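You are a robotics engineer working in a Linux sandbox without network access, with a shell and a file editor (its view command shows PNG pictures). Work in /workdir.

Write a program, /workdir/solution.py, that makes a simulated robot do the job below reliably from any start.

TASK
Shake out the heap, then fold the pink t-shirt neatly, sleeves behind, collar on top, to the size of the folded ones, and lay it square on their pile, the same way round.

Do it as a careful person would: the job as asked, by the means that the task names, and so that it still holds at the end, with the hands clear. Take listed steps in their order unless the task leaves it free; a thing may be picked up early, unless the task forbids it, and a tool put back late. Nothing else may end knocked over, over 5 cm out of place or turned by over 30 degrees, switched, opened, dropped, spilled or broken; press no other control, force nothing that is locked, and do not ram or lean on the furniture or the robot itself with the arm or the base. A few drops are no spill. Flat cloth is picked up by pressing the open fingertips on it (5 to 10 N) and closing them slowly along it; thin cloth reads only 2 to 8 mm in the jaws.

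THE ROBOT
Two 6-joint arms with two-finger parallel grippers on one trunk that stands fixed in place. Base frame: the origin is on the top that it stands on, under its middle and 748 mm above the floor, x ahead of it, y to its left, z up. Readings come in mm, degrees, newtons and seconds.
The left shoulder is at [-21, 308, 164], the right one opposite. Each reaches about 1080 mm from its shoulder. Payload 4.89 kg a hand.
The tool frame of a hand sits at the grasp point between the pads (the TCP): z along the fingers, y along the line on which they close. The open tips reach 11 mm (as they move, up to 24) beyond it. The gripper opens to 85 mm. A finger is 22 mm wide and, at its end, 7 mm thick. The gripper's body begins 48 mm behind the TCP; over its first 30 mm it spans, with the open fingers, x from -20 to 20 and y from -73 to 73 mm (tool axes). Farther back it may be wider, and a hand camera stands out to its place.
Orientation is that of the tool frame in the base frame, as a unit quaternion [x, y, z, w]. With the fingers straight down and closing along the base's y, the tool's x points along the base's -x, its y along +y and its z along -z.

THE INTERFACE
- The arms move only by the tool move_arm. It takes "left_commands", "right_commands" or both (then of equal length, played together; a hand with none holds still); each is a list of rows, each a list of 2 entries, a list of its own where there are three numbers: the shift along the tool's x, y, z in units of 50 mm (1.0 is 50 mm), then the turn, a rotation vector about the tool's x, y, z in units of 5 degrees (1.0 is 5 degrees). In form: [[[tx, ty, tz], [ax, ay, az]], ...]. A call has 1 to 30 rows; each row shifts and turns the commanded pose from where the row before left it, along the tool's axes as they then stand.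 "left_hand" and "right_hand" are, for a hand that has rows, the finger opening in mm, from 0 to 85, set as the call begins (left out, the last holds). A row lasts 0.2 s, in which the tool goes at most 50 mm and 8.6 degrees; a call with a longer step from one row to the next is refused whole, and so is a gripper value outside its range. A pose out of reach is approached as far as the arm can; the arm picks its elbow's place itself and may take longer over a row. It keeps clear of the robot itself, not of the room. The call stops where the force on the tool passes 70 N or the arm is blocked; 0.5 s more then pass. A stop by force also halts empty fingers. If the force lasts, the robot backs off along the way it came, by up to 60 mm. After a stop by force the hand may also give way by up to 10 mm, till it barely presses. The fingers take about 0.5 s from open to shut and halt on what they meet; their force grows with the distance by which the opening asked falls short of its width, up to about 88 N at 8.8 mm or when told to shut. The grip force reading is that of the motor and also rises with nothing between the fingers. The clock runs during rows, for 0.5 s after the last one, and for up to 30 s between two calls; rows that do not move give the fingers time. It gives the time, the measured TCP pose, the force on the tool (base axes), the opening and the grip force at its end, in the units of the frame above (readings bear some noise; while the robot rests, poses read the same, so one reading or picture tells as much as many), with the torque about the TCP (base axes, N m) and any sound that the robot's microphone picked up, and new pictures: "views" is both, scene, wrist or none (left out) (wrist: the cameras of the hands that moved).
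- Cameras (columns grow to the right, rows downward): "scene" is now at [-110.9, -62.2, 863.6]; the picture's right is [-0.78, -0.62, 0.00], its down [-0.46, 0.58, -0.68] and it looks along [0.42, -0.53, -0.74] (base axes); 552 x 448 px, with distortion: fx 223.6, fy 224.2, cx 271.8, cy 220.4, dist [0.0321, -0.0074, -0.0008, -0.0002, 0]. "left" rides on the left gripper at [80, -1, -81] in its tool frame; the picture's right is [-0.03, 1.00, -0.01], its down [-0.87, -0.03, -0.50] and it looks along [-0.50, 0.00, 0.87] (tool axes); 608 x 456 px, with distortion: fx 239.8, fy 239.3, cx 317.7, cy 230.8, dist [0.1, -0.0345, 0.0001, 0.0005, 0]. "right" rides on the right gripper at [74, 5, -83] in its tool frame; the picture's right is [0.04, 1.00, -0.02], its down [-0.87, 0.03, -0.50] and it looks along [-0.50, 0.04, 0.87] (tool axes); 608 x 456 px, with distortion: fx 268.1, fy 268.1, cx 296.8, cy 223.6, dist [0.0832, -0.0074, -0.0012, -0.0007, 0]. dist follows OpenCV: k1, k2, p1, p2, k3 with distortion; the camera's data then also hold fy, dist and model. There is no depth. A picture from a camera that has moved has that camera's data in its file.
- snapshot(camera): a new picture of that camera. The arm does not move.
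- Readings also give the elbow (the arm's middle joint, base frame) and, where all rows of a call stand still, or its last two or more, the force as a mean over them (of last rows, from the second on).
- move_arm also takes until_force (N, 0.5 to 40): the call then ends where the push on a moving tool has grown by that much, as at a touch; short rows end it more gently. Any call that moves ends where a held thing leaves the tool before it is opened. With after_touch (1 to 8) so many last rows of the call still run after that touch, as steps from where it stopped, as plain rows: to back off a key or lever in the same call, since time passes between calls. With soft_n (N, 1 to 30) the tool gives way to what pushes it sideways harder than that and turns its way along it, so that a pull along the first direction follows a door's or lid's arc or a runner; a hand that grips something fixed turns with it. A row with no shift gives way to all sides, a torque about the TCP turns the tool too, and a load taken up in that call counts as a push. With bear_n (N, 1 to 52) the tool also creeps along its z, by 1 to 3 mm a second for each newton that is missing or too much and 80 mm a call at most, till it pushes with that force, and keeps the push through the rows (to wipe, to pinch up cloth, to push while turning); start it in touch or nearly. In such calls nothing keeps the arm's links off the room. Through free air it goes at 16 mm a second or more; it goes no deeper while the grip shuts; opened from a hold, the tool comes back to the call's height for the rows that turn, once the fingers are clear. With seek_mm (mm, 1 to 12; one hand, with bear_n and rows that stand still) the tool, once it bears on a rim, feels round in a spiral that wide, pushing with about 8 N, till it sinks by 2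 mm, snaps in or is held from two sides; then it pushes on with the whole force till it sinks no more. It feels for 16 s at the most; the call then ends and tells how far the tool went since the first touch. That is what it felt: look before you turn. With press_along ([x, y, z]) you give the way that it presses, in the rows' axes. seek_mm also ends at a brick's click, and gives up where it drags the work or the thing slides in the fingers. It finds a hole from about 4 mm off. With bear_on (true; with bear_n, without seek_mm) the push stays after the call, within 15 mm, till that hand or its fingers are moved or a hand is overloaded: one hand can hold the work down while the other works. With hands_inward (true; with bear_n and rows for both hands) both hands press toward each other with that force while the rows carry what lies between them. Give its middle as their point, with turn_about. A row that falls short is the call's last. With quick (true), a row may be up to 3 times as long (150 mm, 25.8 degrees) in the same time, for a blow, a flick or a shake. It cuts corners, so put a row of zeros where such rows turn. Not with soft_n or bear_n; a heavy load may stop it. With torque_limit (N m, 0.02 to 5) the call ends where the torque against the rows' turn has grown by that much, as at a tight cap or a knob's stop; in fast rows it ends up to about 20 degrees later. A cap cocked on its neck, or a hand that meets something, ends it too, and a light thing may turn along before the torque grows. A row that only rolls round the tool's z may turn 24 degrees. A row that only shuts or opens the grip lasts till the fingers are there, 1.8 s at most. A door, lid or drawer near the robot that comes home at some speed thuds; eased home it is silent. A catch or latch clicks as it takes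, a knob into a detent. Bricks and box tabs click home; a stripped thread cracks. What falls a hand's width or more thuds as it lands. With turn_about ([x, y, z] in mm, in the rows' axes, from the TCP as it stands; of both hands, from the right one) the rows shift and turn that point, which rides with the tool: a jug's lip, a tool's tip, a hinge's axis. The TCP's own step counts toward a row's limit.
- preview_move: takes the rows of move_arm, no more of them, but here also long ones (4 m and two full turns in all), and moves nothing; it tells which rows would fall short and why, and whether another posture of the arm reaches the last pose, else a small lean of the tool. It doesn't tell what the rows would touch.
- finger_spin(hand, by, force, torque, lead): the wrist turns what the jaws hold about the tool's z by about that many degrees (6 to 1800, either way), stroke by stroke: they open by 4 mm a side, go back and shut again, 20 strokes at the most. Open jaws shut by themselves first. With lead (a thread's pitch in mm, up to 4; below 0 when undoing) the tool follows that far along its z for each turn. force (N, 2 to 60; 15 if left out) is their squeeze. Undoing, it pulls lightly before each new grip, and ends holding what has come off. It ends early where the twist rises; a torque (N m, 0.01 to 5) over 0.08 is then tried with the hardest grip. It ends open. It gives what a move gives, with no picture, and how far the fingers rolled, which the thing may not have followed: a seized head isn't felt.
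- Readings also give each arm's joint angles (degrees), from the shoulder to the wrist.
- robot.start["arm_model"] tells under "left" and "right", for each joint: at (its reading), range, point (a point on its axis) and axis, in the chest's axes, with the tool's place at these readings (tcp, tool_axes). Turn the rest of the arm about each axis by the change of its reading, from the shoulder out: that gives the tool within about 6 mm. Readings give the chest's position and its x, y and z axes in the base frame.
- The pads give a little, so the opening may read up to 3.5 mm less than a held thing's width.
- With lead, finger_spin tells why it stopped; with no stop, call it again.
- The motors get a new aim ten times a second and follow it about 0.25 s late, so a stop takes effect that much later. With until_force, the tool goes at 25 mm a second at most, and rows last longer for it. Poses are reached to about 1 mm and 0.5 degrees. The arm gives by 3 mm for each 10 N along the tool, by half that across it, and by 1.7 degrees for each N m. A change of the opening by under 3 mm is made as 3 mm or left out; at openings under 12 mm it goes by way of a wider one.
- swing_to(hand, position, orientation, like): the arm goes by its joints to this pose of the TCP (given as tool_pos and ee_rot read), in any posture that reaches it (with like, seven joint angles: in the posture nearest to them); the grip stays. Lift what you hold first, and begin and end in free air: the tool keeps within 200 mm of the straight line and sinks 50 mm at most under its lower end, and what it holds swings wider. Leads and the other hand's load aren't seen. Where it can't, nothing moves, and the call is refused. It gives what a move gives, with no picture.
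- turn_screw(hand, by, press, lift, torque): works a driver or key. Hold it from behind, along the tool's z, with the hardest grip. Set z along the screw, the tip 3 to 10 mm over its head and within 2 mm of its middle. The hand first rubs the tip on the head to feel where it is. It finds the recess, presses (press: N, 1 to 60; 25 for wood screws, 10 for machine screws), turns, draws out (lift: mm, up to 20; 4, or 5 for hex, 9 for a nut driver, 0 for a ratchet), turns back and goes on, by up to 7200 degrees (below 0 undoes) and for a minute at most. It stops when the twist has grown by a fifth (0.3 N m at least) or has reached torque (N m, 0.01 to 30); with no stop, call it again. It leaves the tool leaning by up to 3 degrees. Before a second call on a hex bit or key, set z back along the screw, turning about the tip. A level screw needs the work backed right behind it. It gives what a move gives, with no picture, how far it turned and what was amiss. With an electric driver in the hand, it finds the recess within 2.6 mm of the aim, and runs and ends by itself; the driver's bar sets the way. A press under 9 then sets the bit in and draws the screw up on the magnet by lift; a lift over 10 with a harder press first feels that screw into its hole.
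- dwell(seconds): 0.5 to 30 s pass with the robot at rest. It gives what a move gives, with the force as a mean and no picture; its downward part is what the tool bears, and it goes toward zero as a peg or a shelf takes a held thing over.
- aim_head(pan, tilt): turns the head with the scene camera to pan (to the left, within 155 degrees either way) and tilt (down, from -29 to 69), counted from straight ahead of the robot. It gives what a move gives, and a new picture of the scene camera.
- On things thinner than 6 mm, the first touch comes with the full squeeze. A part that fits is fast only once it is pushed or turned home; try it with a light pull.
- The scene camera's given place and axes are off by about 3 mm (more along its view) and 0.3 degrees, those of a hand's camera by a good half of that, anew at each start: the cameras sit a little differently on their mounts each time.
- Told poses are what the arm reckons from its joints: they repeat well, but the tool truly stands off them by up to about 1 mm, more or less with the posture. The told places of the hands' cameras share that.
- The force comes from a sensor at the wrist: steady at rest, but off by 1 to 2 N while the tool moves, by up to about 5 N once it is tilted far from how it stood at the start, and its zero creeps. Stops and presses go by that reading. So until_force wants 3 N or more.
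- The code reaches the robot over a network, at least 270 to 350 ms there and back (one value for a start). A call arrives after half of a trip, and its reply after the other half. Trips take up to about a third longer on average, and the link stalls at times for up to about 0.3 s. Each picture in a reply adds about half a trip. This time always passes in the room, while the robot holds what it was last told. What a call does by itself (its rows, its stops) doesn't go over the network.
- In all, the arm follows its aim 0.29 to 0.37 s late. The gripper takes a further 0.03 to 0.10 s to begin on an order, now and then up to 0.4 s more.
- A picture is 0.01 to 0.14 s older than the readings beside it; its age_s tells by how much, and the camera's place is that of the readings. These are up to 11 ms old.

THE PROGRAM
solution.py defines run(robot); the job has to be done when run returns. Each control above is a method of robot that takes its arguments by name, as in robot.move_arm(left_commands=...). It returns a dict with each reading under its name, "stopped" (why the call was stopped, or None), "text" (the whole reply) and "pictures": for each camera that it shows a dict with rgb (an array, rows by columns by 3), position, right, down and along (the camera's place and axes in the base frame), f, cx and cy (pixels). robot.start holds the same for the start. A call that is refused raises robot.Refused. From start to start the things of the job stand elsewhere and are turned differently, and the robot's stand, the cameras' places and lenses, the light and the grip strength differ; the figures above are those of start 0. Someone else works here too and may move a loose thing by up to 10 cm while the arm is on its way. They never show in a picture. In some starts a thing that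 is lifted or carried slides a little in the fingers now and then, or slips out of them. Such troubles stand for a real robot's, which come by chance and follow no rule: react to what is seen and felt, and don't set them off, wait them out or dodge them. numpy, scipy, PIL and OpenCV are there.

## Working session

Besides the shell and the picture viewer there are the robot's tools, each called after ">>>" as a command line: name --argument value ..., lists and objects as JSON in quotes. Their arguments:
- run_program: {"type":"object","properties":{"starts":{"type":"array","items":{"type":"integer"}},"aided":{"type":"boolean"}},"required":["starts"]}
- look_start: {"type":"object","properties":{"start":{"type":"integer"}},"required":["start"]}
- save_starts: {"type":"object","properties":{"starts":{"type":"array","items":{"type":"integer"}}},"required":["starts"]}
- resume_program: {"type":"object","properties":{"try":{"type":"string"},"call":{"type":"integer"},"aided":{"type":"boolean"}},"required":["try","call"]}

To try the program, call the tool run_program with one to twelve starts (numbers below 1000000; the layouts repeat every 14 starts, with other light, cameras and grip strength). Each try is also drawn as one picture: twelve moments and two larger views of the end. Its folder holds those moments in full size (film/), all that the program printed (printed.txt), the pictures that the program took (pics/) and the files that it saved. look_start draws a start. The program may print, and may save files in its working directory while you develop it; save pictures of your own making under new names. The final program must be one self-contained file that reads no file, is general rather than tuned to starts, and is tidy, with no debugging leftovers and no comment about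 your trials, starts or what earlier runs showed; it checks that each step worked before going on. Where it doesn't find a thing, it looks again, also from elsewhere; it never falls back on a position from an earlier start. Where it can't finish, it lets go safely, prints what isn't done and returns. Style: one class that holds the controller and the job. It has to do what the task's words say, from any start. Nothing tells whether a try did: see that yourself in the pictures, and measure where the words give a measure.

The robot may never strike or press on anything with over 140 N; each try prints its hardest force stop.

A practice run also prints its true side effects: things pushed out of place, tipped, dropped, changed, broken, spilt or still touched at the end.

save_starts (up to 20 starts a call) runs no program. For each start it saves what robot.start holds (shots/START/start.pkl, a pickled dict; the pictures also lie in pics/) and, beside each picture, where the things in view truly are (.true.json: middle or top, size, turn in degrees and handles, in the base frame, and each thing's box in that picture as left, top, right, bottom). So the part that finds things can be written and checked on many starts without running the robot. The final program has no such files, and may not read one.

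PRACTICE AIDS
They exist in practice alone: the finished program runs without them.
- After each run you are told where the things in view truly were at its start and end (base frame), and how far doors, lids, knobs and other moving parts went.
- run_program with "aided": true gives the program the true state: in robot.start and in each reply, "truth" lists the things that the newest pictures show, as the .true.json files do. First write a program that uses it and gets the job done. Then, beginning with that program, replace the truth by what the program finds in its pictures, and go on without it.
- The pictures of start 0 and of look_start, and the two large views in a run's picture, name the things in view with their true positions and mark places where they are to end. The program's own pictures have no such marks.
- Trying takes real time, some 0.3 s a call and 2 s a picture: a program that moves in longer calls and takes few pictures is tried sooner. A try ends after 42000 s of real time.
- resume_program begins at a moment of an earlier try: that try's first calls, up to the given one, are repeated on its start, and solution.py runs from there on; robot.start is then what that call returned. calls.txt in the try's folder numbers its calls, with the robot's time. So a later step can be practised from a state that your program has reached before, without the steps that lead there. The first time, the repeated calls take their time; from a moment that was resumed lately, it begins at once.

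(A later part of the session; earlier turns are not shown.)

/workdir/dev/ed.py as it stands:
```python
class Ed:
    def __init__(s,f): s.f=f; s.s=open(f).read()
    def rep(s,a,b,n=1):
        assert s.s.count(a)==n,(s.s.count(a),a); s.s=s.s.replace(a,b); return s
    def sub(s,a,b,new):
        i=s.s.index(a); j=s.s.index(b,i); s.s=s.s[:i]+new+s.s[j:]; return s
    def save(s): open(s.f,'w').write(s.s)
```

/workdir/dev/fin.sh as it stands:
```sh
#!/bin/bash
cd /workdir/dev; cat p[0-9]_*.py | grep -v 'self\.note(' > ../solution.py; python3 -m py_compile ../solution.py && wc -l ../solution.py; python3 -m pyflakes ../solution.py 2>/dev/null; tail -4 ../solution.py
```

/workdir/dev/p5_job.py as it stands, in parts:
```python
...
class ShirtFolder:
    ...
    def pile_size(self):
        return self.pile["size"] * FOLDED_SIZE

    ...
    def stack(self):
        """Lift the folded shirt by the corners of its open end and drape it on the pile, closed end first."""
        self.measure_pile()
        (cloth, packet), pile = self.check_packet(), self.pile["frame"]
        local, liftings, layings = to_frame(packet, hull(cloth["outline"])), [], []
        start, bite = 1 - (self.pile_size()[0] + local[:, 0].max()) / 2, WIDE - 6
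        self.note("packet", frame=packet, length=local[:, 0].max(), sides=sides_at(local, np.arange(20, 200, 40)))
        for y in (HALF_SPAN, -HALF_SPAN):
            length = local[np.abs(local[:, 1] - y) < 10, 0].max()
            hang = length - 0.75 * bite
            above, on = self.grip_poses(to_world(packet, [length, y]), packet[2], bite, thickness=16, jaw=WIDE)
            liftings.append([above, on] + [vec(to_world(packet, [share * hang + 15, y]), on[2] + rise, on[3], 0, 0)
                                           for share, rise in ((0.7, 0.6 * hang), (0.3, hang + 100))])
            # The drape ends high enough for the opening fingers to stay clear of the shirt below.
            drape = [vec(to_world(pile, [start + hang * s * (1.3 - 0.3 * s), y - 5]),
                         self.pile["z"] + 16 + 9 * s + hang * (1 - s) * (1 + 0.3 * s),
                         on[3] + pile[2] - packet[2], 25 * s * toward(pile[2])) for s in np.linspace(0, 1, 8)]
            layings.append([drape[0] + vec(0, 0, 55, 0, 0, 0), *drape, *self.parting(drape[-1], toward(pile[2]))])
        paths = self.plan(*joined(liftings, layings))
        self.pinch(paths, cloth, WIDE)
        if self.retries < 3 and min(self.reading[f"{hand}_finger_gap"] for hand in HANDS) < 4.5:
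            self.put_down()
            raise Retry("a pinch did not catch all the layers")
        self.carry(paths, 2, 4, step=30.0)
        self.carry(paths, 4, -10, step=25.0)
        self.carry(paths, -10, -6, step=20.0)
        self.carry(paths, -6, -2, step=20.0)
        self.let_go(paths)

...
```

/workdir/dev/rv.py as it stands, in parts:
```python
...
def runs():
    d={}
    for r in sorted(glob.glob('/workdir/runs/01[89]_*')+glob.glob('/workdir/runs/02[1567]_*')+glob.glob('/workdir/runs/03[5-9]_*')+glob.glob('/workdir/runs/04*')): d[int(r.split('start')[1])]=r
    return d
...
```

>>> run_program --starts '[155,333,221,337,315,280,213,202,290,310,245,209]'

```text
start 155: the program ran to its end; ended at 357 s after 100 calls; force stops 0; side effects: none; picture: runs/038_start155/film.png
truly, at the start (base frame, mm): pink t-shirt middle [371.0, -324.0, 28.0], its own corners (two of the hem, then the upper outer ends) [[369.0, -403.0, -2.0], [366.0, -330.0, -2.0], [473.0, -282.0, -3.0], [289.0, -372.0, -3.0]], the middle of its top edge [400.0, -242.0, 1.0], 21% lying open
truly, at the end (base frame, mm): pink t-shirt middle [95.0, 221.0, 49.0], its own corners (two of the hem, then the upper outer ends) [[184.0, 260.0, 49.0], [193.0, 195.0, 49.0], [109.0, 222.0, 45.0], [47.0, 234.0, 41.0]], the middle of its top edge [188.0, 225.0, 46.0], 25% lying open; folded yellow t-shirt middle [96.0, 221.0, 25.0]; folded purple t-shirt middle [102.0, 216.0, 6.0]

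start 333: the program ran to its end; ended at 321 s after 87 calls; force stops 0; side effects: none; picture: runs/038_start333/film.png
truly, at the start (base frame, mm): pink t-shirt middle [305.0, -324.0, 28.0], its own corners (two of the hem, then the upper outer ends) [[330.0, -399.0, -2.0], [303.0, -331.0, -2.0], [387.0, -250.0, -2.0], [245.0, -397.0, -2.0]], the middle of its top edge [305.0, -237.0, 2.0], 21% lying open
truly, at the end (base frame, mm): pink t-shirt middle [7.0, 180.0, 50.0], its own corners (two of the hem, then the upper outer ends) [[108.0, 225.0, 47.0], [97.0, 158.0, 45.0], [12.0, 177.0, 55.0], [-15.0, 185.0, 41.0]], the middle of its top edge [106.0, 196.0, 45.0], 24% lying open; folded yellow t-shirt middle [10.0, 183.0, 26.0]; folded purple t-shirt middle [17.0, 178.0, 6.0]

start 221: the program ran to its end; ended at 296 s after 84 calls; force stops 0; side effects: none; picture: runs/038_start221/film.png
truly, at the start (base frame, mm): pink t-shirt middle [305.0, -324.0, 28.0], its own corners (two of the hem, then the upper outer ends) [[330.0, -399.0, -2.0], [303.0, -331.0, -2.0], [387.0, -250.0, -2.0], [245.0, -397.0, -2.0]], the middle of its top edge [305.0, -237.0, 2.0], 21% lying open
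truly, at the end (base frame, mm): pink t-shirt middle [9.0, 183.0, 49.0], its own corners (two of the hem, then the upper outer ends) [[105.0, 218.0, 63.0], [83.0, 169.0, 51.0], [12.0, 202.0, 56.0], [-3.0, 208.0, 40.0]], the middle of its top edge [110.0, 180.0, 47.0], 25% lying open; folded yellow t-shirt middle [10.0, 183.0, 26.0]; folded purple t-shirt middle [17.0, 178.0, 6.0]

start 337: the program ran to its end; ended at 304 s after 86 calls; force stops 0; side effects: none; picture: runs/038_start337/film.png
truly, at the start (base frame, mm): pink t-shirt middle [371.0, -324.0, 28.0], its own corners (two of the hem, then the upper outer ends) [[369.0, -403.0, -2.0], [366.0, -330.0, -2.0], [473.0, -282.0, -3.0], [289.0, -372.0, -3.0]], the middle of its top edge [400.0, -242.0, 1.0], 21% lying open
truly, at the end (base frame, mm): pink t-shirt middle [89.0, 221.0, 49.0], its own corners (two of the hem, then the upper outer ends) [[178.0, 251.0, 42.0], [184.0, 201.0, 44.0], [93.0, 250.0, 54.0], [87.0, 209.0, 41.0]], the middle of its top edge [173.0, 216.0, 39.0], 25% lying open; folded yellow t-shirt middle [96.0, 221.0, 25.0]; folded purple t-shirt middle [102.0, 216.0, 6.0]

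start 315: the program ran to its end; ended at 464 s after 128 calls; force stops 0; side effects: none; picture: runs/038_start315/film.png
truly, at the start (base frame, mm): pink t-shirt middle [423.0, -299.0, 26.0], its own corners (two of the hem, then the upper outer ends) [[422.0, -379.0, -5.0], [419.0, -306.0, -5.0], [524.0, -256.0, -5.0], [343.0, -349.0, -5.0]], the middle of its top edge [450.0, -217.0, -1.0], 21% lying open
truly, at the end (base frame, mm): pink t-shirt middle [83.0, 218.0, 46.0], its own corners (two of the hem, then the upper outer ends) [[168.0, 240.0, 48.0], [182.0, 202.0, 43.0], [91.0, 251.0, 59.0], [77.0, 262.0, 42.0]], the middle of its top edge [189.0, 207.0, 43.0], 24% lying open; folded yellow t-shirt middle [101.0, 212.0, 23.0]; folded purple t-shirt middle [107.0, 207.0, 3.0]

start 280: the program ran to its end; ended at 396 s after 112 calls; force stops 0; side effects: none; picture: runs/038_start280/film.png
truly, at the start (base frame, mm): pink t-shirt middle [313.0, -429.0, 23.0], its own corners (two of the hem, then the upper outer ends) [[319.0, -508.0, -7.0], [309.0, -435.0, -7.0], [410.0, -377.0, -7.0], [237.0, -485.0, -7.0]], the middle of its top edge [334.0, -344.0, -3.0], 20% lying open
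truly, at the end (base frame, mm): pink t-shirt middle [99.0, 190.0, 45.0], its own corners (two of the hem, then the upper outer ends) [[201.0, 197.0, 44.0], [191.0, 163.0, 39.0], [119.0, 221.0, 47.0], [69.0, 211.0, 36.0]], the middle of its top edge [198.0, 166.0, 39.0], 24% lying open; folded yellow t-shirt middle [102.0, 186.0, 21.0]; folded purple t-shirt middle [108.0, 179.0, 1.0]

start 213: the program ran to its end; ended at 319 s after 92 calls; force stops 0; side effects: none; picture: runs/038_start213/film.png
truly, at the start (base frame, mm): pink t-shirt middle [396.0, -392.0, 25.0], its own corners (two of the hem, then the upper outer ends) [[393.0, -472.0, -5.0], [391.0, -399.0, -5.0], [498.0, -352.0, -6.0], [314.0, -440.0, -6.0]], the middle of its top edge [426.0, -311.0, -2.0], 20% lying open; folded yellow t-shirt middle [183.0, 161.0, 23.0]; folded purple t-shirt middle [186.0, 153.0, 3.0]
truly, at the end (base frame, mm): pink t-shirt middle [174.0, 166.0, 46.0], its own corners (two of the hem, then the upper outer ends) [[278.0, 147.0, 48.0], [251.0, 97.0, 48.0], [216.0, 214.0, 45.0], [164.0, 156.0, 42.0]], the middle of its top edge [264.0, 110.0, 49.0], 25% lying open; folded yellow t-shirt middle [183.0, 161.0, 22.0]; folded purple t-shirt middle [186.0, 153.0, 3.0]

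start 202: the program ran to its end; ended at 389 s after 111 calls; force stops 0; side effects: none; picture: runs/038_start202/film.png
truly, at the start (base frame, mm): pink t-shirt middle [345.0, -441.0, 24.0], its own corners (two of the hem, then the upper outer ends) [[362.0, -518.0, -6.0], [343.0, -448.0, -6.0], [436.0, -377.0, -7.0], [278.0, -506.0, -7.0]], the middle of its top edge [355.0, -355.0, -3.0], 21% lying open
truly, at the end (base frame, mm): pink t-shirt middle [184.0, 37.0, 46.0], its own corners (two of the hem, then the upper outer ends) [[282.0, 67.0, 39.0], [269.0, 22.0, 45.0], [216.0, 97.0, 45.0], [183.0, 37.0, 36.0]], the middle of its top edge [291.0, 40.0, 34.0], 25% lying open; folded yellow t-shirt middle [197.0, 39.0, 21.0]; folded purple t-shirt middle [203.0, 33.0, 2.0]

start 290: the program ran to its end; ended at 387 s after 100 calls; force stops 0; side effects: none; picture: runs/038_start290/film.png
truly, at the start (base frame, mm): pink t-shirt middle [310.0, -321.0, 30.0], its own corners (two of the hem, then the upper outer ends) [[309.0, -400.0, 0.0], [306.0, -328.0, 0.0], [413.0, -279.0, 0.0], [230.0, -370.0, 0.0]], the middle of its top edge [339.0, -239.0, 4.0], 20% lying open
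truly, at the end (base frame, mm): pink t-shirt middle [95.0, 172.0, 51.0], its own corners (two of the hem, then the upper outer ends) [[184.0, 209.0, 50.0], [184.0, 163.0, 56.0], [102.0, 213.0, 61.0], [68.0, 213.0, 51.0]], the middle of its top edge [193.0, 192.0, 52.0], 25% lying open; folded yellow t-shirt middle [102.0, 169.0, 28.0]; folded purple t-shirt middle [109.0, 164.0, 8.0]
truly, parts that move: dressing up chest lid turns from 0 (shut) to 88 (open) degrees: 15.6 at the start, 15.6 to 15.6 on the way, 15.6 at the end

start 310: the program ran to its end; ended at 288 s after 85 calls; force stops 0; side effects: none; picture: runs/038_start310/film.png
truly, at the start (base frame, mm): pink t-shirt middle [406.0, -269.0, 28.0], its own corners (two of the hem, then the upper outer ends) [[429.0, -345.0, -2.0], [404.0, -276.0, -2.0], [491.0, -198.0, -3.0], [344.0, -340.0, -3.0]], the middle of its top edge [409.0, -182.0, 1.0], 21% lying open
truly, at the end (base frame, mm): pink t-shirt middle [129.0, 191.0, 48.0], its own corners (two of the hem, then the upper outer ends) [[185.0, 266.0, 44.0], [214.0, 220.0, 51.0], [120.0, 253.0, 52.0], [99.0, 210.0, 45.0]], the middle of its top edge [202.0, 259.0, 38.0], 27% lying open; folded yellow t-shirt middle [135.0, 198.0, 25.0]; folded purple t-shirt middle [143.0, 198.0, 6.0]

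start 245: the program ran to its end; ended at 572 s after 150 calls; force stops 0; side effects: none; picture: runs/038_start245/film.png
truly, at the start (base frame, mm): pink t-shirt middle [423.0, -299.0, 26.0], its own corners (two of the hem, then the upper outer ends) [[422.0, -379.0, -5.0], [419.0, -306.0, -5.0], [524.0, -256.0, -5.0], [343.0, -349.0, -5.0]], the middle of its top edge [450.0, -217.0, -1.0], 21% lying open
truly, at the end (base frame, mm): pink t-shirt middle [82.0, 207.0, 46.0], its own corners (two of the hem, then the upper outer ends) [[180.0, 260.0, 41.0], [184.0, 215.0, 37.0], [70.0, 140.0, 43.0], [41.0, 238.0, 38.0]], the middle of its top edge [182.0, 215.0, 44.0], 25% lying open; folded yellow t-shirt middle [101.0, 212.0, 23.0]; folded purple t-shirt middle [107.0, 207.0, 3.0]

start 209: the program ran to its end; ended at 350 s after 100 calls; force stops 0; side effects: none; picture: runs/038_start209/film.png
truly, at the start (base frame, mm): pink t-shirt middle [283.0, -414.0, 28.0], its own corners (two of the hem, then the upper outer ends) [[312.0, -488.0, -2.0], [282.0, -421.0, -2.0], [361.0, -336.0, -2.0], [227.0, -490.0, -2.0]], the middle of its top edge [278.0, -327.0, 2.0], 21% lying open
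truly, at the end (base frame, mm): pink t-shirt middle [186.0, 197.0, 50.0], its own corners (two of the hem, then the upper outer ends) [[255.0, 279.0, 48.0], [262.0, 236.0, 44.0], [155.0, 186.0, 63.0], [140.0, 216.0, 46.0]], the middle of its top edge [256.0, 254.0, 52.0], 24% lying open; folded yellow t-shirt middle [192.0, 204.0, 26.0]; folded purple t-shirt middle [200.0, 203.0, 6.0]
```

```bash
cd /workdir/dev; ./fin.sh | head -3; ls ../runs | tail -1; grep -c "Traceback\|FORCED" ../runs/038*/log.txt | tr '\n' ' '; grep -h "TEXT" ../runs/038*/log.txt | cut -c1-70 | sed 's/[0-9]\+/N/g' | sort | uniq -c | sort -rn | head
```

```text
1277 ../solution.py


038_start337
../runs/038_start155/log.txt:0 ../runs/038_start202/log.txt:1 ../runs/038_start209/log.txt:1 ../runs/038_start213/log.txt:1 ../runs/038_start221/log.txt:0 ../runs/038_start245/log.txt:1 ../runs/038_start280/log.txt:2 ../runs/038_start290/log.txt:2 ../runs/038_start310/log.txt:1 ../runs/038_start315/log.txt:1 ../runs/038_start333/log.txt:0 ../runs/038_start337/log.txt:0       1      TEXT stopped in row N (left hand): the force on the tool changed 
      1      TEXT right hand out of reach, approached as far as the arm can: r
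```

```bash
cd /workdir/dev; python3 ff.py '038_*' | cut -c5- | sed 's/pile.*size/size/'; grep -B4 "TEXT" ../runs/038*/log.txt | cut -c17-220; for n in 315 245 280 202 290; do grep -A5 "'left_hand': 44" ../runs/038_start$n/log.txt | grep -o "gap [0-9]\.[0-9]" | tr '\n' ' '; echo $n; done
```

```text
start155 size [214.2 184.6] pink [212.1 185.8] edges [ 7.4 -1.9  5.2 -0.7] collar 0 
start202 size [217.4 184.6] pink [232.9 178.2] edges [-12.   -3.2   3.5  -9.7] collar 12 
start209 size [216.4 184.4] pink [207.5 180.1] edges [ 5.7  0.1 -3.2 -4.2] collar 10 
start213 size [218.4 185.3] pink [230.5 182.5] edges [-9.3 -3.2  2.8 -6. ] collar -2 
start221 size [215.9 184.6] pink [212.8 178.7] edges [ 5.9  0.1  2.8 -5.8] collar -2 
start245 size [217.5 185.2] pink [208.3 181.3] edges [ -5.4  -1.7 -14.7  -5.6] collar -4 
start280 size [220.9 187.4] pink [215.7 186.9] edges [7.4 1.1 2.1 0.6] collar -4 
start290 size [214.1 187.3] pink [220.2 187.3] edges [-3.5 -0.2  2.6 -0.2] collar 10 
start310 size [219.  187.6] pink [227.1 194. ] edges [-4.6 -8.6  3.5 -2.1] collar 12 
start315 size [219. 186.] pink [217.4 181.2] edges [ -9.1   6.3 -10.7   1.5] collar -22 
start333 size [222.8 186.7] pink [220.5 177.2] edges [  3.2  -2.8   0.8 -12.4] collar 12 
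start337 size [220.2 187.8] pink [219.3 190. ] edges [ 2.9 -3.   2.  -0.7] collar -2 
t245/log.txt-     right [498, -56, 481, 165, 0, 0] F [-0.4, 0.5, -0.4] gap 2.0 68.2 j [26, 14, 0, 50, 64, 90, -139]
t245/log.txt-[58 t=207.1 real=1303] rows=5 {'until_force': 5, 'views': 'wrist'} STOP stopped in row 5 (left hand): the force on the tool changed by as much as was asked; the commanded pose now lies on the
t245/log.txt-     left [276, 4, 485, -15, 0, 0] F [3.4, -1.7, -0.2] gap 2.3 67.6 j [46, -1, 0, 67, 66, 90, 31]
t245/log.txt-     right [513, -60, 485, 165, 1, 0] F [-4.1, 1.3, -0.4] gap 2.0 67.4 j [25, 16, 0, 47, 62, 90, -140]
t245/log.txt:     TEXT stopped in row 5 (left hand): the force on the tool changed by as much as was asked; the commanded pose now lies on the row's line, as far along as the tool got

t333/log.txt-     right [-88, 105, 265, 94, 33, 3] F [2.0, -0.4, 0.4] gap 5.9 43.4 j [76, 5, 0, 97, 90, 59, -22]
t333/log.txt-[76 t=283.8 real=1844] rows=9 {'views': 'wrist'} 
t333/log.txt-     left [-75, 238, 197, -86, -6, 5] F [-0.4, -0.2, 0.1] gap 7.9 47.8 j [100, -46, 0, 137, 95, 97, 14]
t333/log.txt-     right [-74, 105, 201, 94, 28, -3] F [1.4, -0.5, 0.6] gap 5.9 43.2 j [76, 4, 0, 108, 108, 62, -19]
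t333/log.txt:     TEXT right hand out of reach, approached as far as the arm can: row 5 (row 5: the arm would meet the robot's body; short by 8.0 mm and 4.0 degrees)
gap 8.4 gap 7.6 gap 6.7 gap 4.5 315
gap 7.0 gap 7.0 gap 7.4 gap 6.6 245
gap 6.7 gap 7.0 gap 7.0 gap 6.7 280
gap 8.5 gap 4.8 gap 6.9 gap 5.3 202
gap 7.6 gap 7.6 gap 7.6 gap 7.6 290
```

View /workdir/tmp/a.png

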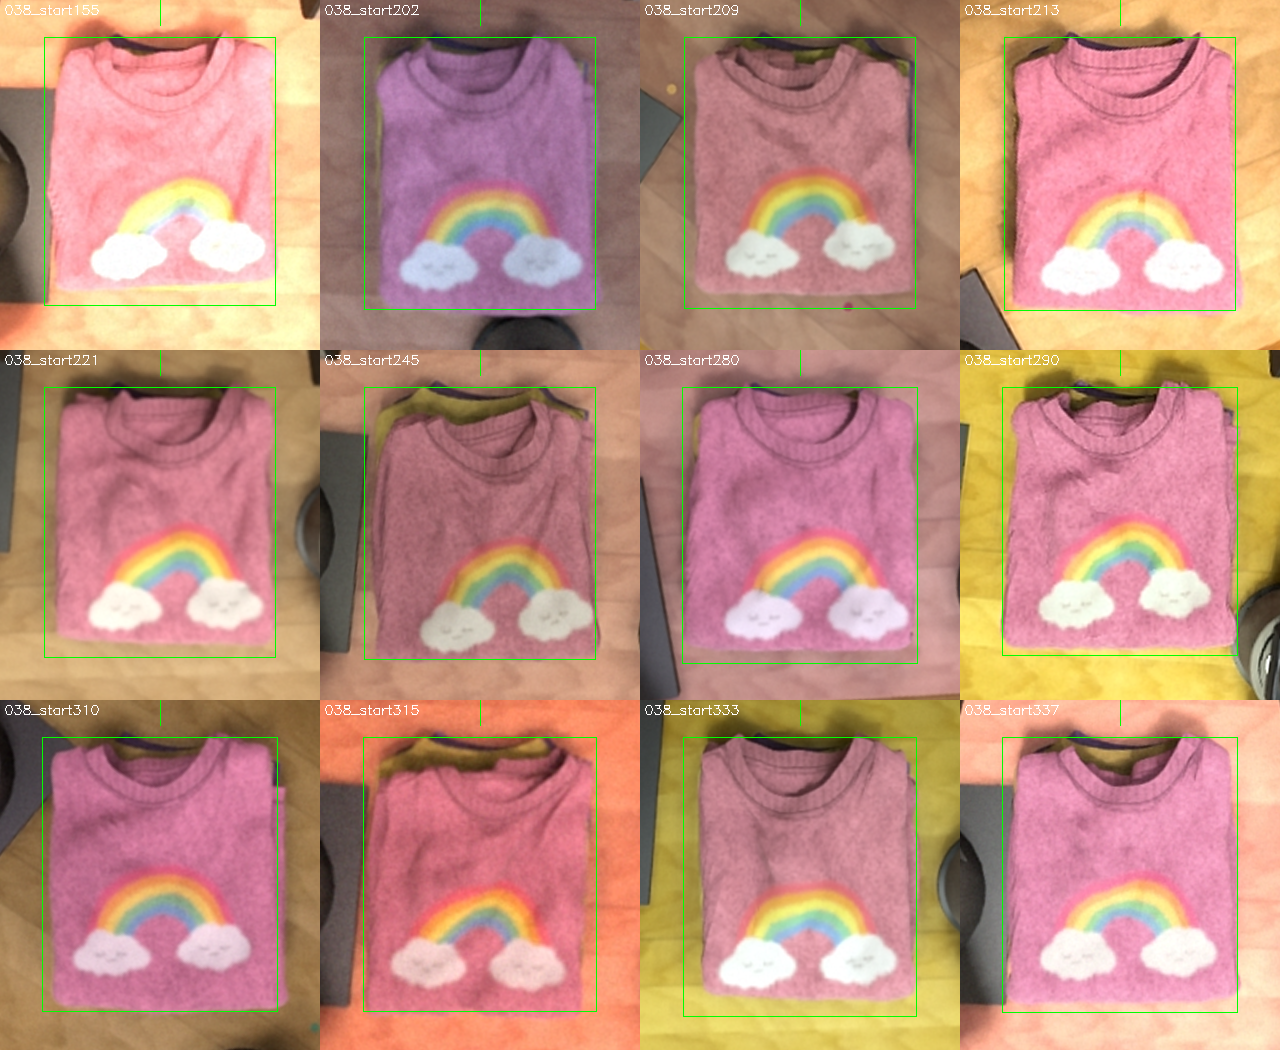

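```bash
cd /workdir/dev; ./fin.sh | head -1; diff final_026.py ../solution.py | grep '^>' | cut -c3- | tail -48; awk 'length>120' ../solution.py; grep -n "note(\|say(\|pickle\|open(\|truth\|FITS\|Moved" ../solution.py; cp ../solution.py final_039.py
```

```text
1277 ../solution.py
    for angle in angles:
        scores.append(sum(edges[round(heading(normal) / 15) % 12][rows + i, columns + j]
                          for (i, j), normal in zip(cells, normals(turned, 1))) / len(ring))
    scores, guesses = np.array(scores), []
    while len(guesses) < 6 and scores.max() > 0.2:
        ahead = np.abs(wrap(angles - angles[np.argmax(scores.max(axis=1))]))[:, None]
        for way_round in (ahead > 150, ahead < 30):
            turn, k = np.unravel_index(np.argmax(scores * way_round), scores.shape)
            guesses.append((scores[turn, k], vec(to_world(vec(places[k], angles[turn]), -middle), angles[turn])))
        scores[:, np.linalg.norm(places - places[k], axis=1) < 90] = 0
    return guesses
    inner = np.stack(np.meshgrid(np.arange(-180, -40, 10), np.arange(-60, 61, 10)), -1).reshape(-1, 2)
            # Glare and shadow spread the top's colour over a range.
            low, high = np.nanpercentile(top, [12, 88], axis=0)
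            unlike = np.linalg.norm((colours - np.clip(colours, low, high)) / [0.06, 0.18, 0.65], axis=-1)
    return {"frame": where, "size": scale, "z": height, "score": contrast(step, 5.0) + 2 * band}
    best_score, best = 1.0, None
    for edges, frame in guess_piles(pictures[0], z, region):
        fit = fit_pile(pictures, frame, z, size)
        if fit and edges + fit["score"] > best_score:
            best_score, best = edges + fit["score"], fit
    return best
class Retry(Exception):
    """Nothing is spoilt, but the step has to begin again with a fresh look."""
        self.retries = 0
                 gap(hanging, inner[4:6]), outer[:16, 2].min() - self.floor - 70,
                 -5 * (to_frame(self.table, outer[:, :2])[:, 0] + outer[:, 3] + 8).max()]
                if self.pose(hand)[2] > 200 or hand not in self.wood:
        self.table = find_table(self.pictures(), self.floor)
            if self.pile is None:
                # The left arm may hide or shade it.
                self.travel({"left": LEFT_PARKED})
                self.travel({"right": self.ease("right", vec(280, left[1], 330, 0, 30, 0))}, views="wrist")
                self.pile = find_pile(self.pictures(), self.floor + PILE_HEIGHT, self.top(), vec(1, 1))
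        taken = self.pile_mask() | footings()
        self.travel({"left": LEFT_PARKED, "right": vec(spot, 120, 0, 0, 0)}, opening=JAW)
        self.move({"right": [vec(spot, 15, 0, 0, 0)]})
            raise Retry("the shirt no longer lay where it was seen")
        if self.retries < 3 and min(self.reading[f"{hand}_finger_gap"] for hand in HANDS) < 4.5:
            self.put_down()
            raise Retry("a pinch did not catch all the layers")
        done = setbacks = 0
                except Retry as reason:
                    self.retries += 1
                    if self.retries > 12:
                        raise GiveUp(reason) from None
                    setbacks += 1
                    if setbacks > 5:
```

```bash
cd /workdir/dev; sed -i "s#03\[5-9\]_\*#03[5-7]_*#" rv.py; python3 rv.py | cut -c1-260
```

```text
95 starts 227 cases; bad: 138/0:none 221/2:none 249/2:none 263/2:none 322/2:none 333/0:none 333/1:none 333/2:none 222/2:none 224/2:none 290/2:none
look 133 mean [-1.16, 1.06, 0.06, 0.63, 220.0, 176.0, 24.0] sd [3.21, 2.26, 0.75, 0.08, 0.0, 0.0, 0.0] lowest contrast [(158, 0.4), (249, 0.41), (137, 0.44), (290, 0.49), (165, 0.5)]
view 83 mean [-0.4, 0.16, -0.21, 0.79, 214.06, 176.36, 26.78] sd [2.62, 2.23, 0.46, 0.1, 2.43, 1.53, 4.16] lowest contrast [(73, 0.5), (137, 0.55), (112, 0.58), (213, 0.6), (290, 0.61)]
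```

>>> run_program --starts '[406,407,408,409,410,411,412,413,414,415,416,417]'

```text
start 406: the program ran to its end; ended at 315 s after 94 calls; force stops 0; side effects: none; picture: runs/039_start406/film.png
truly, at the start (base frame, mm): pink t-shirt middle [313.0, -429.0, 23.0], its own corners (two of the hem, then the upper outer ends) [[319.0, -508.0, -7.0], [309.0, -435.0, -7.0], [410.0, -377.0, -7.0], [237.0, -485.0, -7.0]], the middle of its top edge [334.0, -344.0, -3.0], 20% lying open
truly, at the end (base frame, mm): pink t-shirt middle [94.0, 180.0, 44.0], its own corners (two of the hem, then the upper outer ends) [[194.0, 194.0, 40.0], [194.0, 140.0, 38.0], [97.0, 205.0, 56.0], [74.0, 184.0, 35.0]], the middle of its top edge [187.0, 159.0, 40.0], 24% lying open; folded yellow t-shirt middle [103.0, 186.0, 20.0]; folded purple t-shirt middle [108.0, 179.0, 1.0]

start 407: the program ran to its end; ended at 359 s after 101 calls; force stops 0; side effects: none; picture: runs/039_start407/film.png
truly, at the start (base frame, mm): pink t-shirt middle [371.0, -324.0, 28.0], its own corners (two of the hem, then the upper outer ends) [[369.0, -403.0, -2.0], [366.0, -330.0, -2.0], [473.0, -282.0, -3.0], [289.0, -372.0, -3.0]], the middle of its top edge [400.0, -242.0, 1.0], 21% lying open
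truly, at the end (base frame, mm): pink t-shirt middle [88.0, 217.0, 50.0], its own corners (two of the hem, then the upper outer ends) [[188.0, 241.0, 50.0], [192.0, 208.0, 52.0], [103.0, 270.0, 51.0], [65.0, 232.0, 42.0]], the middle of its top edge [185.0, 224.0, 54.0], 25% lying open; folded yellow t-shirt middle [96.0, 221.0, 25.0]; folded purple t-shirt middle [102.0, 216.0, 6.0]

start 408: the program ran to its end; ended at 342 s after 96 calls; force stops 0; side effects: none; picture: runs/039_start408/film.png
truly, at the start (base frame, mm): pink t-shirt middle [406.0, -269.0, 28.0], its own corners (two of the hem, then the upper outer ends) [[429.0, -345.0, -2.0], [404.0, -276.0, -2.0], [491.0, -198.0, -3.0], [344.0, -340.0, -3.0]], the middle of its top edge [409.0, -182.0, 1.0], 21% lying open
truly, at the end (base frame, mm): pink t-shirt middle [125.0, 198.0, 48.0], its own corners (two of the hem, then the upper outer ends) [[191.0, 277.0, 43.0], [206.0, 245.0, 46.0], [112.0, 262.0, 46.0], [102.0, 199.0, 41.0]], the middle of its top edge [208.0, 260.0, 38.0], 25% lying open; folded yellow t-shirt middle [135.0, 199.0, 25.0]; folded purple t-shirt middle [144.0, 198.0, 6.0]

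start 409: the program ran to its end; ended at 299 s after 88 calls; force stops 0; side effects: none; picture: runs/039_start409/film.png
truly, at the start (base frame, mm): pink t-shirt middle [396.0, -392.0, 25.0], its own corners (two of the hem, then the upper outer ends) [[393.0, -472.0, -5.0], [391.0, -399.0, -5.0], [498.0, -352.0, -6.0], [314.0, -440.0, -6.0]], the middle of its top edge [426.0, -311.0, -2.0], 20% lying open; folded yellow t-shirt middle [183.0, 161.0, 23.0]
truly, at the end (base frame, mm): pink t-shirt middle [177.0, 164.0, 46.0], its own corners (two of the hem, then the upper outer ends) [[277.0, 139.0, 47.0], [253.0, 103.0, 51.0], [232.0, 204.0, 46.0], [168.0, 169.0, 37.0]], the middle of its top edge [266.0, 102.0, 47.0], 25% lying open; folded yellow t-shirt middle [183.0, 161.0, 22.0]; folded purple t-shirt middle [186.0, 153.0, 3.0]

start 410: the program ran to its end; ended at 319 s after 85 calls; force stops 0; side effects: none; picture: runs/039_start410/film.png
truly, at the start (base frame, mm): pink t-shirt middle [305.0, -340.0, 32.0], its own corners (two of the hem, then the upper outer ends) [[322.0, -417.0, 1.0], [302.0, -347.0, 1.0], [394.0, -274.0, 1.0], [238.0, -407.0, 1.0]], the middle of its top edge [313.0, -253.0, 5.0], 21% lying open
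truly, at the end (base frame, mm): pink t-shirt middle [94.0, 212.0, 54.0], its own corners (two of the hem, then the upper outer ends) [[179.0, 232.0, 51.0], [182.0, 195.0, 43.0], [115.0, 260.0, 53.0], [84.0, 216.0, 52.0]], the middle of its top edge [184.0, 199.0, 43.0], 23% lying open; folded yellow t-shirt middle [101.0, 213.0, 29.0]; folded purple t-shirt middle [106.0, 207.0, 10.0]

start 411: the program ran to its end; ended at 340 s after 96 calls; force stops 0; side effects: none; picture: runs/039_start411/film.png
truly, at the start (base frame, mm): pink t-shirt middle [375.0, -337.0, 30.0], its own corners (two of the hem, then the upper outer ends) [[378.0, -416.0, -1.0], [372.0, -344.0, -1.0], [475.0, -290.0, -1.0], [297.0, -390.0, -1.0]], the middle of its top edge [400.0, -254.0, 3.0], 21% lying open
truly, at the end (base frame, mm): pink t-shirt middle [120.0, 189.0, 50.0], its own corners (two of the hem, then the upper outer ends) [[173.0, 277.0, 49.0], [209.0, 244.0, 50.0], [111.0, 251.0, 49.0], [110.0, 186.0, 46.0]], the middle of its top edge [202.0, 247.0, 47.0], 25% lying open; folded yellow t-shirt middle [126.0, 185.0, 27.0]; folded purple t-shirt middle [135.0, 185.0, 8.0]

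start 412: the program ran to its end; ended at 288 s after 86 calls; force stops 0; side effects: none; picture: runs/039_start412/film.png
truly, at the start (base frame, mm): pink t-shirt middle [345.0, -441.0, 24.0], its own corners (two of the hem, then the upper outer ends) [[362.0, -518.0, -6.0], [343.0, -448.0, -6.0], [436.0, -377.0, -7.0], [278.0, -506.0, -7.0]], the middle of its top edge [355.0, -355.0, -3.0], 21% lying open; folded yellow t-shirt middle [197.0, 39.0, 22.0]; folded purple t-shirt middle [203.0, 33.0, 2.0]
truly, at the end (base frame, mm): pink t-shirt middle [176.0, 41.0, 44.0], its own corners (two of the hem, then the upper outer ends) [[288.0, 65.0, 41.0], [267.0, 10.0, 54.0], [156.0, 9.0, 42.0], [125.0, 109.0, 41.0]], the middle of its top edge [273.0, 25.0, 50.0], 25% lying open; folded yellow t-shirt middle [197.0, 39.0, 21.0]; folded purple t-shirt middle [203.0, 33.0, 2.0]

start 413: the program ran to its end; ended at 393 s after 110 calls; force stops 0; side effects: none; picture: runs/039_start413/film.png
truly, at the start (base frame, mm): pink t-shirt middle [423.0, -299.0, 26.0], its own corners (two of the hem, then the upper outer ends) [[422.0, -379.0, -5.0], [419.0, -306.0, -5.0], [524.0, -256.0, -5.0], [343.0, -349.0, -5.0]], the middle of its top edge [450.0, -217.0, -1.0], 21% lying open
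truly, at the end (base frame, mm): pink t-shirt middle [91.0, 212.0, 48.0], its own corners (two of the hem, then the upper outer ends) [[173.0, 242.0, 51.0], [176.0, 207.0, 47.0], [93.0, 198.0, 51.0], [59.0, 249.0, 43.0]], the middle of its top edge [200.0, 220.0, 36.0], 26% lying open; folded yellow t-shirt middle [101.0, 212.0, 23.0]; folded purple t-shirt middle [107.0, 207.0, 3.0]

start 414: the program ran to its end; ended at 302 s after 85 calls; force stops 0; side effects: none; picture: runs/039_start414/film.png
truly, at the start (base frame, mm): pink t-shirt middle [303.0, -522.0, 27.0], its own corners (two of the hem, then the upper outer ends) [[319.0, -599.0, -4.0], [301.0, -529.0, -4.0], [394.0, -459.0, -4.0], [235.0, -587.0, -4.0]], the middle of its top edge [314.0, -435.0, 0.0], 20% lying open; folded yellow t-shirt middle [171.0, 92.0, 25.0]; folded purple t-shirt middle [177.0, 98.0, 5.0]
truly, at the end (base frame, mm): pink t-shirt middle [165.0, 76.0, 47.0], its own corners (two of the hem, then the upper outer ends) [[149.0, 182.0, 43.0], [208.0, 163.0, 43.0], [116.0, 97.0, 54.0], [142.0, 65.0, 44.0]], the middle of its top edge [168.0, 178.0, 40.0], 26% lying open; folded yellow t-shirt middle [171.0, 92.0, 24.0]; folded purple t-shirt middle [177.0, 98.0, 4.0]

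start 415: the program ran to its end; ended at 344 s after 99 calls; force stops 0; side effects: none; picture: runs/039_start415/film.png
truly, at the start (base frame, mm): pink t-shirt middle [326.0, -348.0, 22.0], its own corners (two of the hem, then the upper outer ends) [[357.0, -421.0, -8.0], [325.0, -355.0, -8.0], [402.0, -268.0, -9.0], [272.0, -426.0, -9.0]], the middle of its top edge [318.0, -261.0, -5.0], 21% lying open
truly, at the end (base frame, mm): pink t-shirt middle [99.0, 207.0, 43.0], its own corners (two of the hem, then the upper outer ends) [[192.0, 241.0, 43.0], [183.0, 204.0, 45.0], [136.0, 264.0, 43.0], [75.0, 211.0, 35.0]], the middle of its top edge [204.0, 217.0, 32.0], 25% lying open; folded yellow t-shirt middle [113.0, 210.0, 19.0]; folded purple t-shirt middle [120.0, 205.0, 0.0]

start 416: the program ran to its end; ended at 303 s after 84 calls; force stops 0; side effects: none; picture: runs/039_start416/film.png
truly, at the start (base frame, mm): pink t-shirt middle [310.0, -321.0, 30.0], its own corners (two of the hem, then the upper outer ends) [[309.0, -400.0, 0.0], [306.0, -328.0, 0.0], [413.0, -279.0, 0.0], [230.0, -370.0, 0.0]], the middle of its top edge [339.0, -239.0, 4.0], 20% lying open
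truly, at the end (base frame, mm): pink t-shirt middle [90.0, 169.0, 51.0], its own corners (two of the hem, then the upper outer ends) [[185.0, 219.0, 50.0], [182.0, 157.0, 60.0], [93.0, 211.0, 53.0], [76.0, 160.0, 44.0]], the middle of its top edge [187.0, 197.0, 50.0], 25% lying open; folded yellow t-shirt middle [102.0, 169.0, 28.0]; folded purple t-shirt middle [109.0, 164.0, 8.0]
truly, parts that move: dressing up chest lid turns from 0 (shut) to 88 (open) degrees: 15.6 at the start, 15.6 to 15.6 on the way, 15.6 at the end

start 417: the program ran to its end; ended at 350 s after 103 calls; force stops 0; side effects: none; picture: runs/039_start417/film.png
truly, at the start (base frame, mm): pink t-shirt middle [305.0, -324.0, 28.0], its own corners (two of the hem, then the upper outer ends) [[330.0, -399.0, -2.0], [303.0, -331.0, -2.0], [387.0, -250.0, -2.0], [245.0, -397.0, -2.0]], the middle of its top edge [305.0, -237.0, 2.0], 21% lying open
truly, at the end (base frame, mm): pink t-shirt middle [5.0, 191.0, 49.0], its own corners (two of the hem, then the upper outer ends) [[101.0, 238.0, 52.0], [96.0, 165.0, 50.0], [21.0, 235.0, 48.0], [16.0, 164.0, 47.0]], the middle of its top edge [103.0, 195.0, 40.0], 26% lying open; folded yellow t-shirt middle [10.0, 183.0, 25.0]; folded purple t-shirt middle [17.0, 178.0, 6.0]
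```

```bash
cd /workdir/dev; cat ../runs/039*/printed.txt; python3 ff.py '039_*' | cut -c5- | sed 's/pile.*size/size/'
```

```text
start406 size [215.5 186.3] pink [217.4 181. ] edges [ -6.6  -8.2  -4.7 -13.5] collar 0 
start407 size [217.9 185.2] pink [221.2 182.4] edges [-0.  -5.   3.2 -7.8] collar 8 
start408 size [219.3 186.2] pink [223.6 177.2] edges [-1.4  8.8  2.9 -0.2] collar -4 
start409 size [216.6 185.7] pink [227.3 176.2] edges [-5.9 -0.3  4.7 -9.8] collar 0 
start410 size [221.7 184.9] pink [210.7 182.6] edges [ 7.1 -1.4 -3.8 -3.7] collar -4 
start411 size [217.7 185.8] pink [213.8 180.4] edges [6.9 7.2 3.  1.8] collar -12 
start412 size [222.6 187.2] pink [219.7 194.1] edges [-14.2  -4.7 -17.1   2.2] collar -8 
start413 size [216.3 184.3] pink [227.4 174.3] edges [-5.8  4.5  5.2 -5.5] collar -4 
start414 size [220.1 187.6] pink [223.2 191.1] edges [-3.2 -4.2 -0.1 -0.7] collar 12 
start415 size [217.3 185.1] pink [229.1 178.9] edges [-9.2 -1.4  2.6 -7.7] collar 10 
start416 size [217.5 187.2] pink [219.9 194.1] edges [-4.6 -6.2 -2.2  0.6] collar 18 
start417 size [216.4 186. ] pink [219.3 187.6] edges [-1.5  3.8  1.5  5.4] collar 0 
```

View /workdir/tmp/a.png

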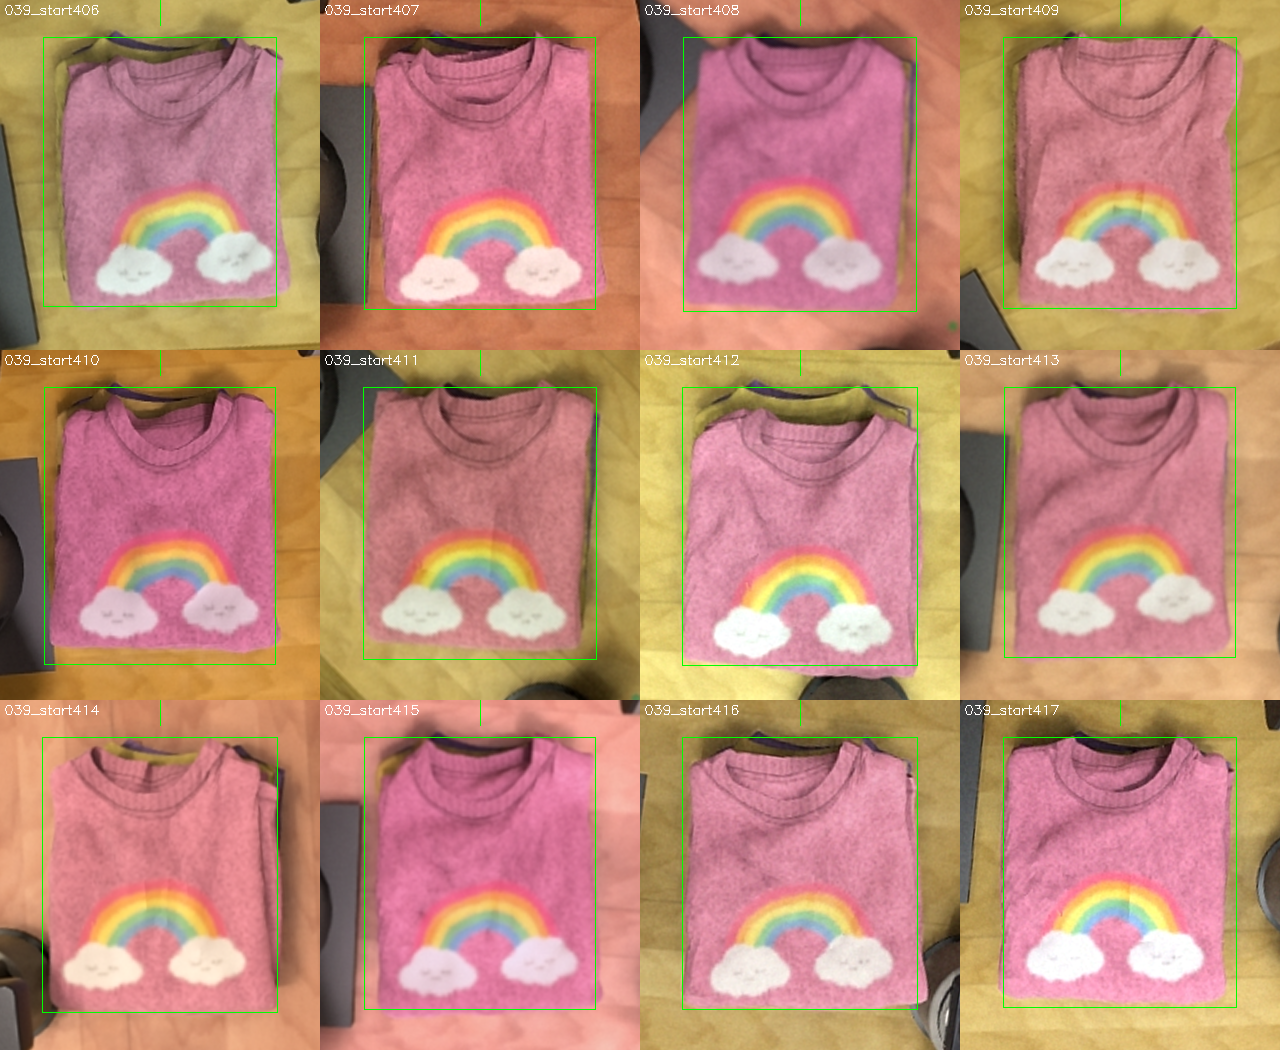

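```bash
cd /workdir/dev; python3 - <<'EOF'
from ed import Ed
Ed('p5_job.py').rep('start, bite = 1 - (self.pile_size()[0]','start, bite = 5 - (self.pile_size()[0]').save()
EOF
./fin.sh | head -1; diff final_039.py ../solution.py; cp ../solution.py final_040.py
```

```text
1277 ../solution.py
1187c1187
<         start, bite = 1 - (self.pile_size()[0] + local[:, 0].max()) / 2, WIDE - 6
---
>         start, bite = 5 - (self.pile_size()[0] + local[:, 0].max()) / 2, WIDE - 6
```

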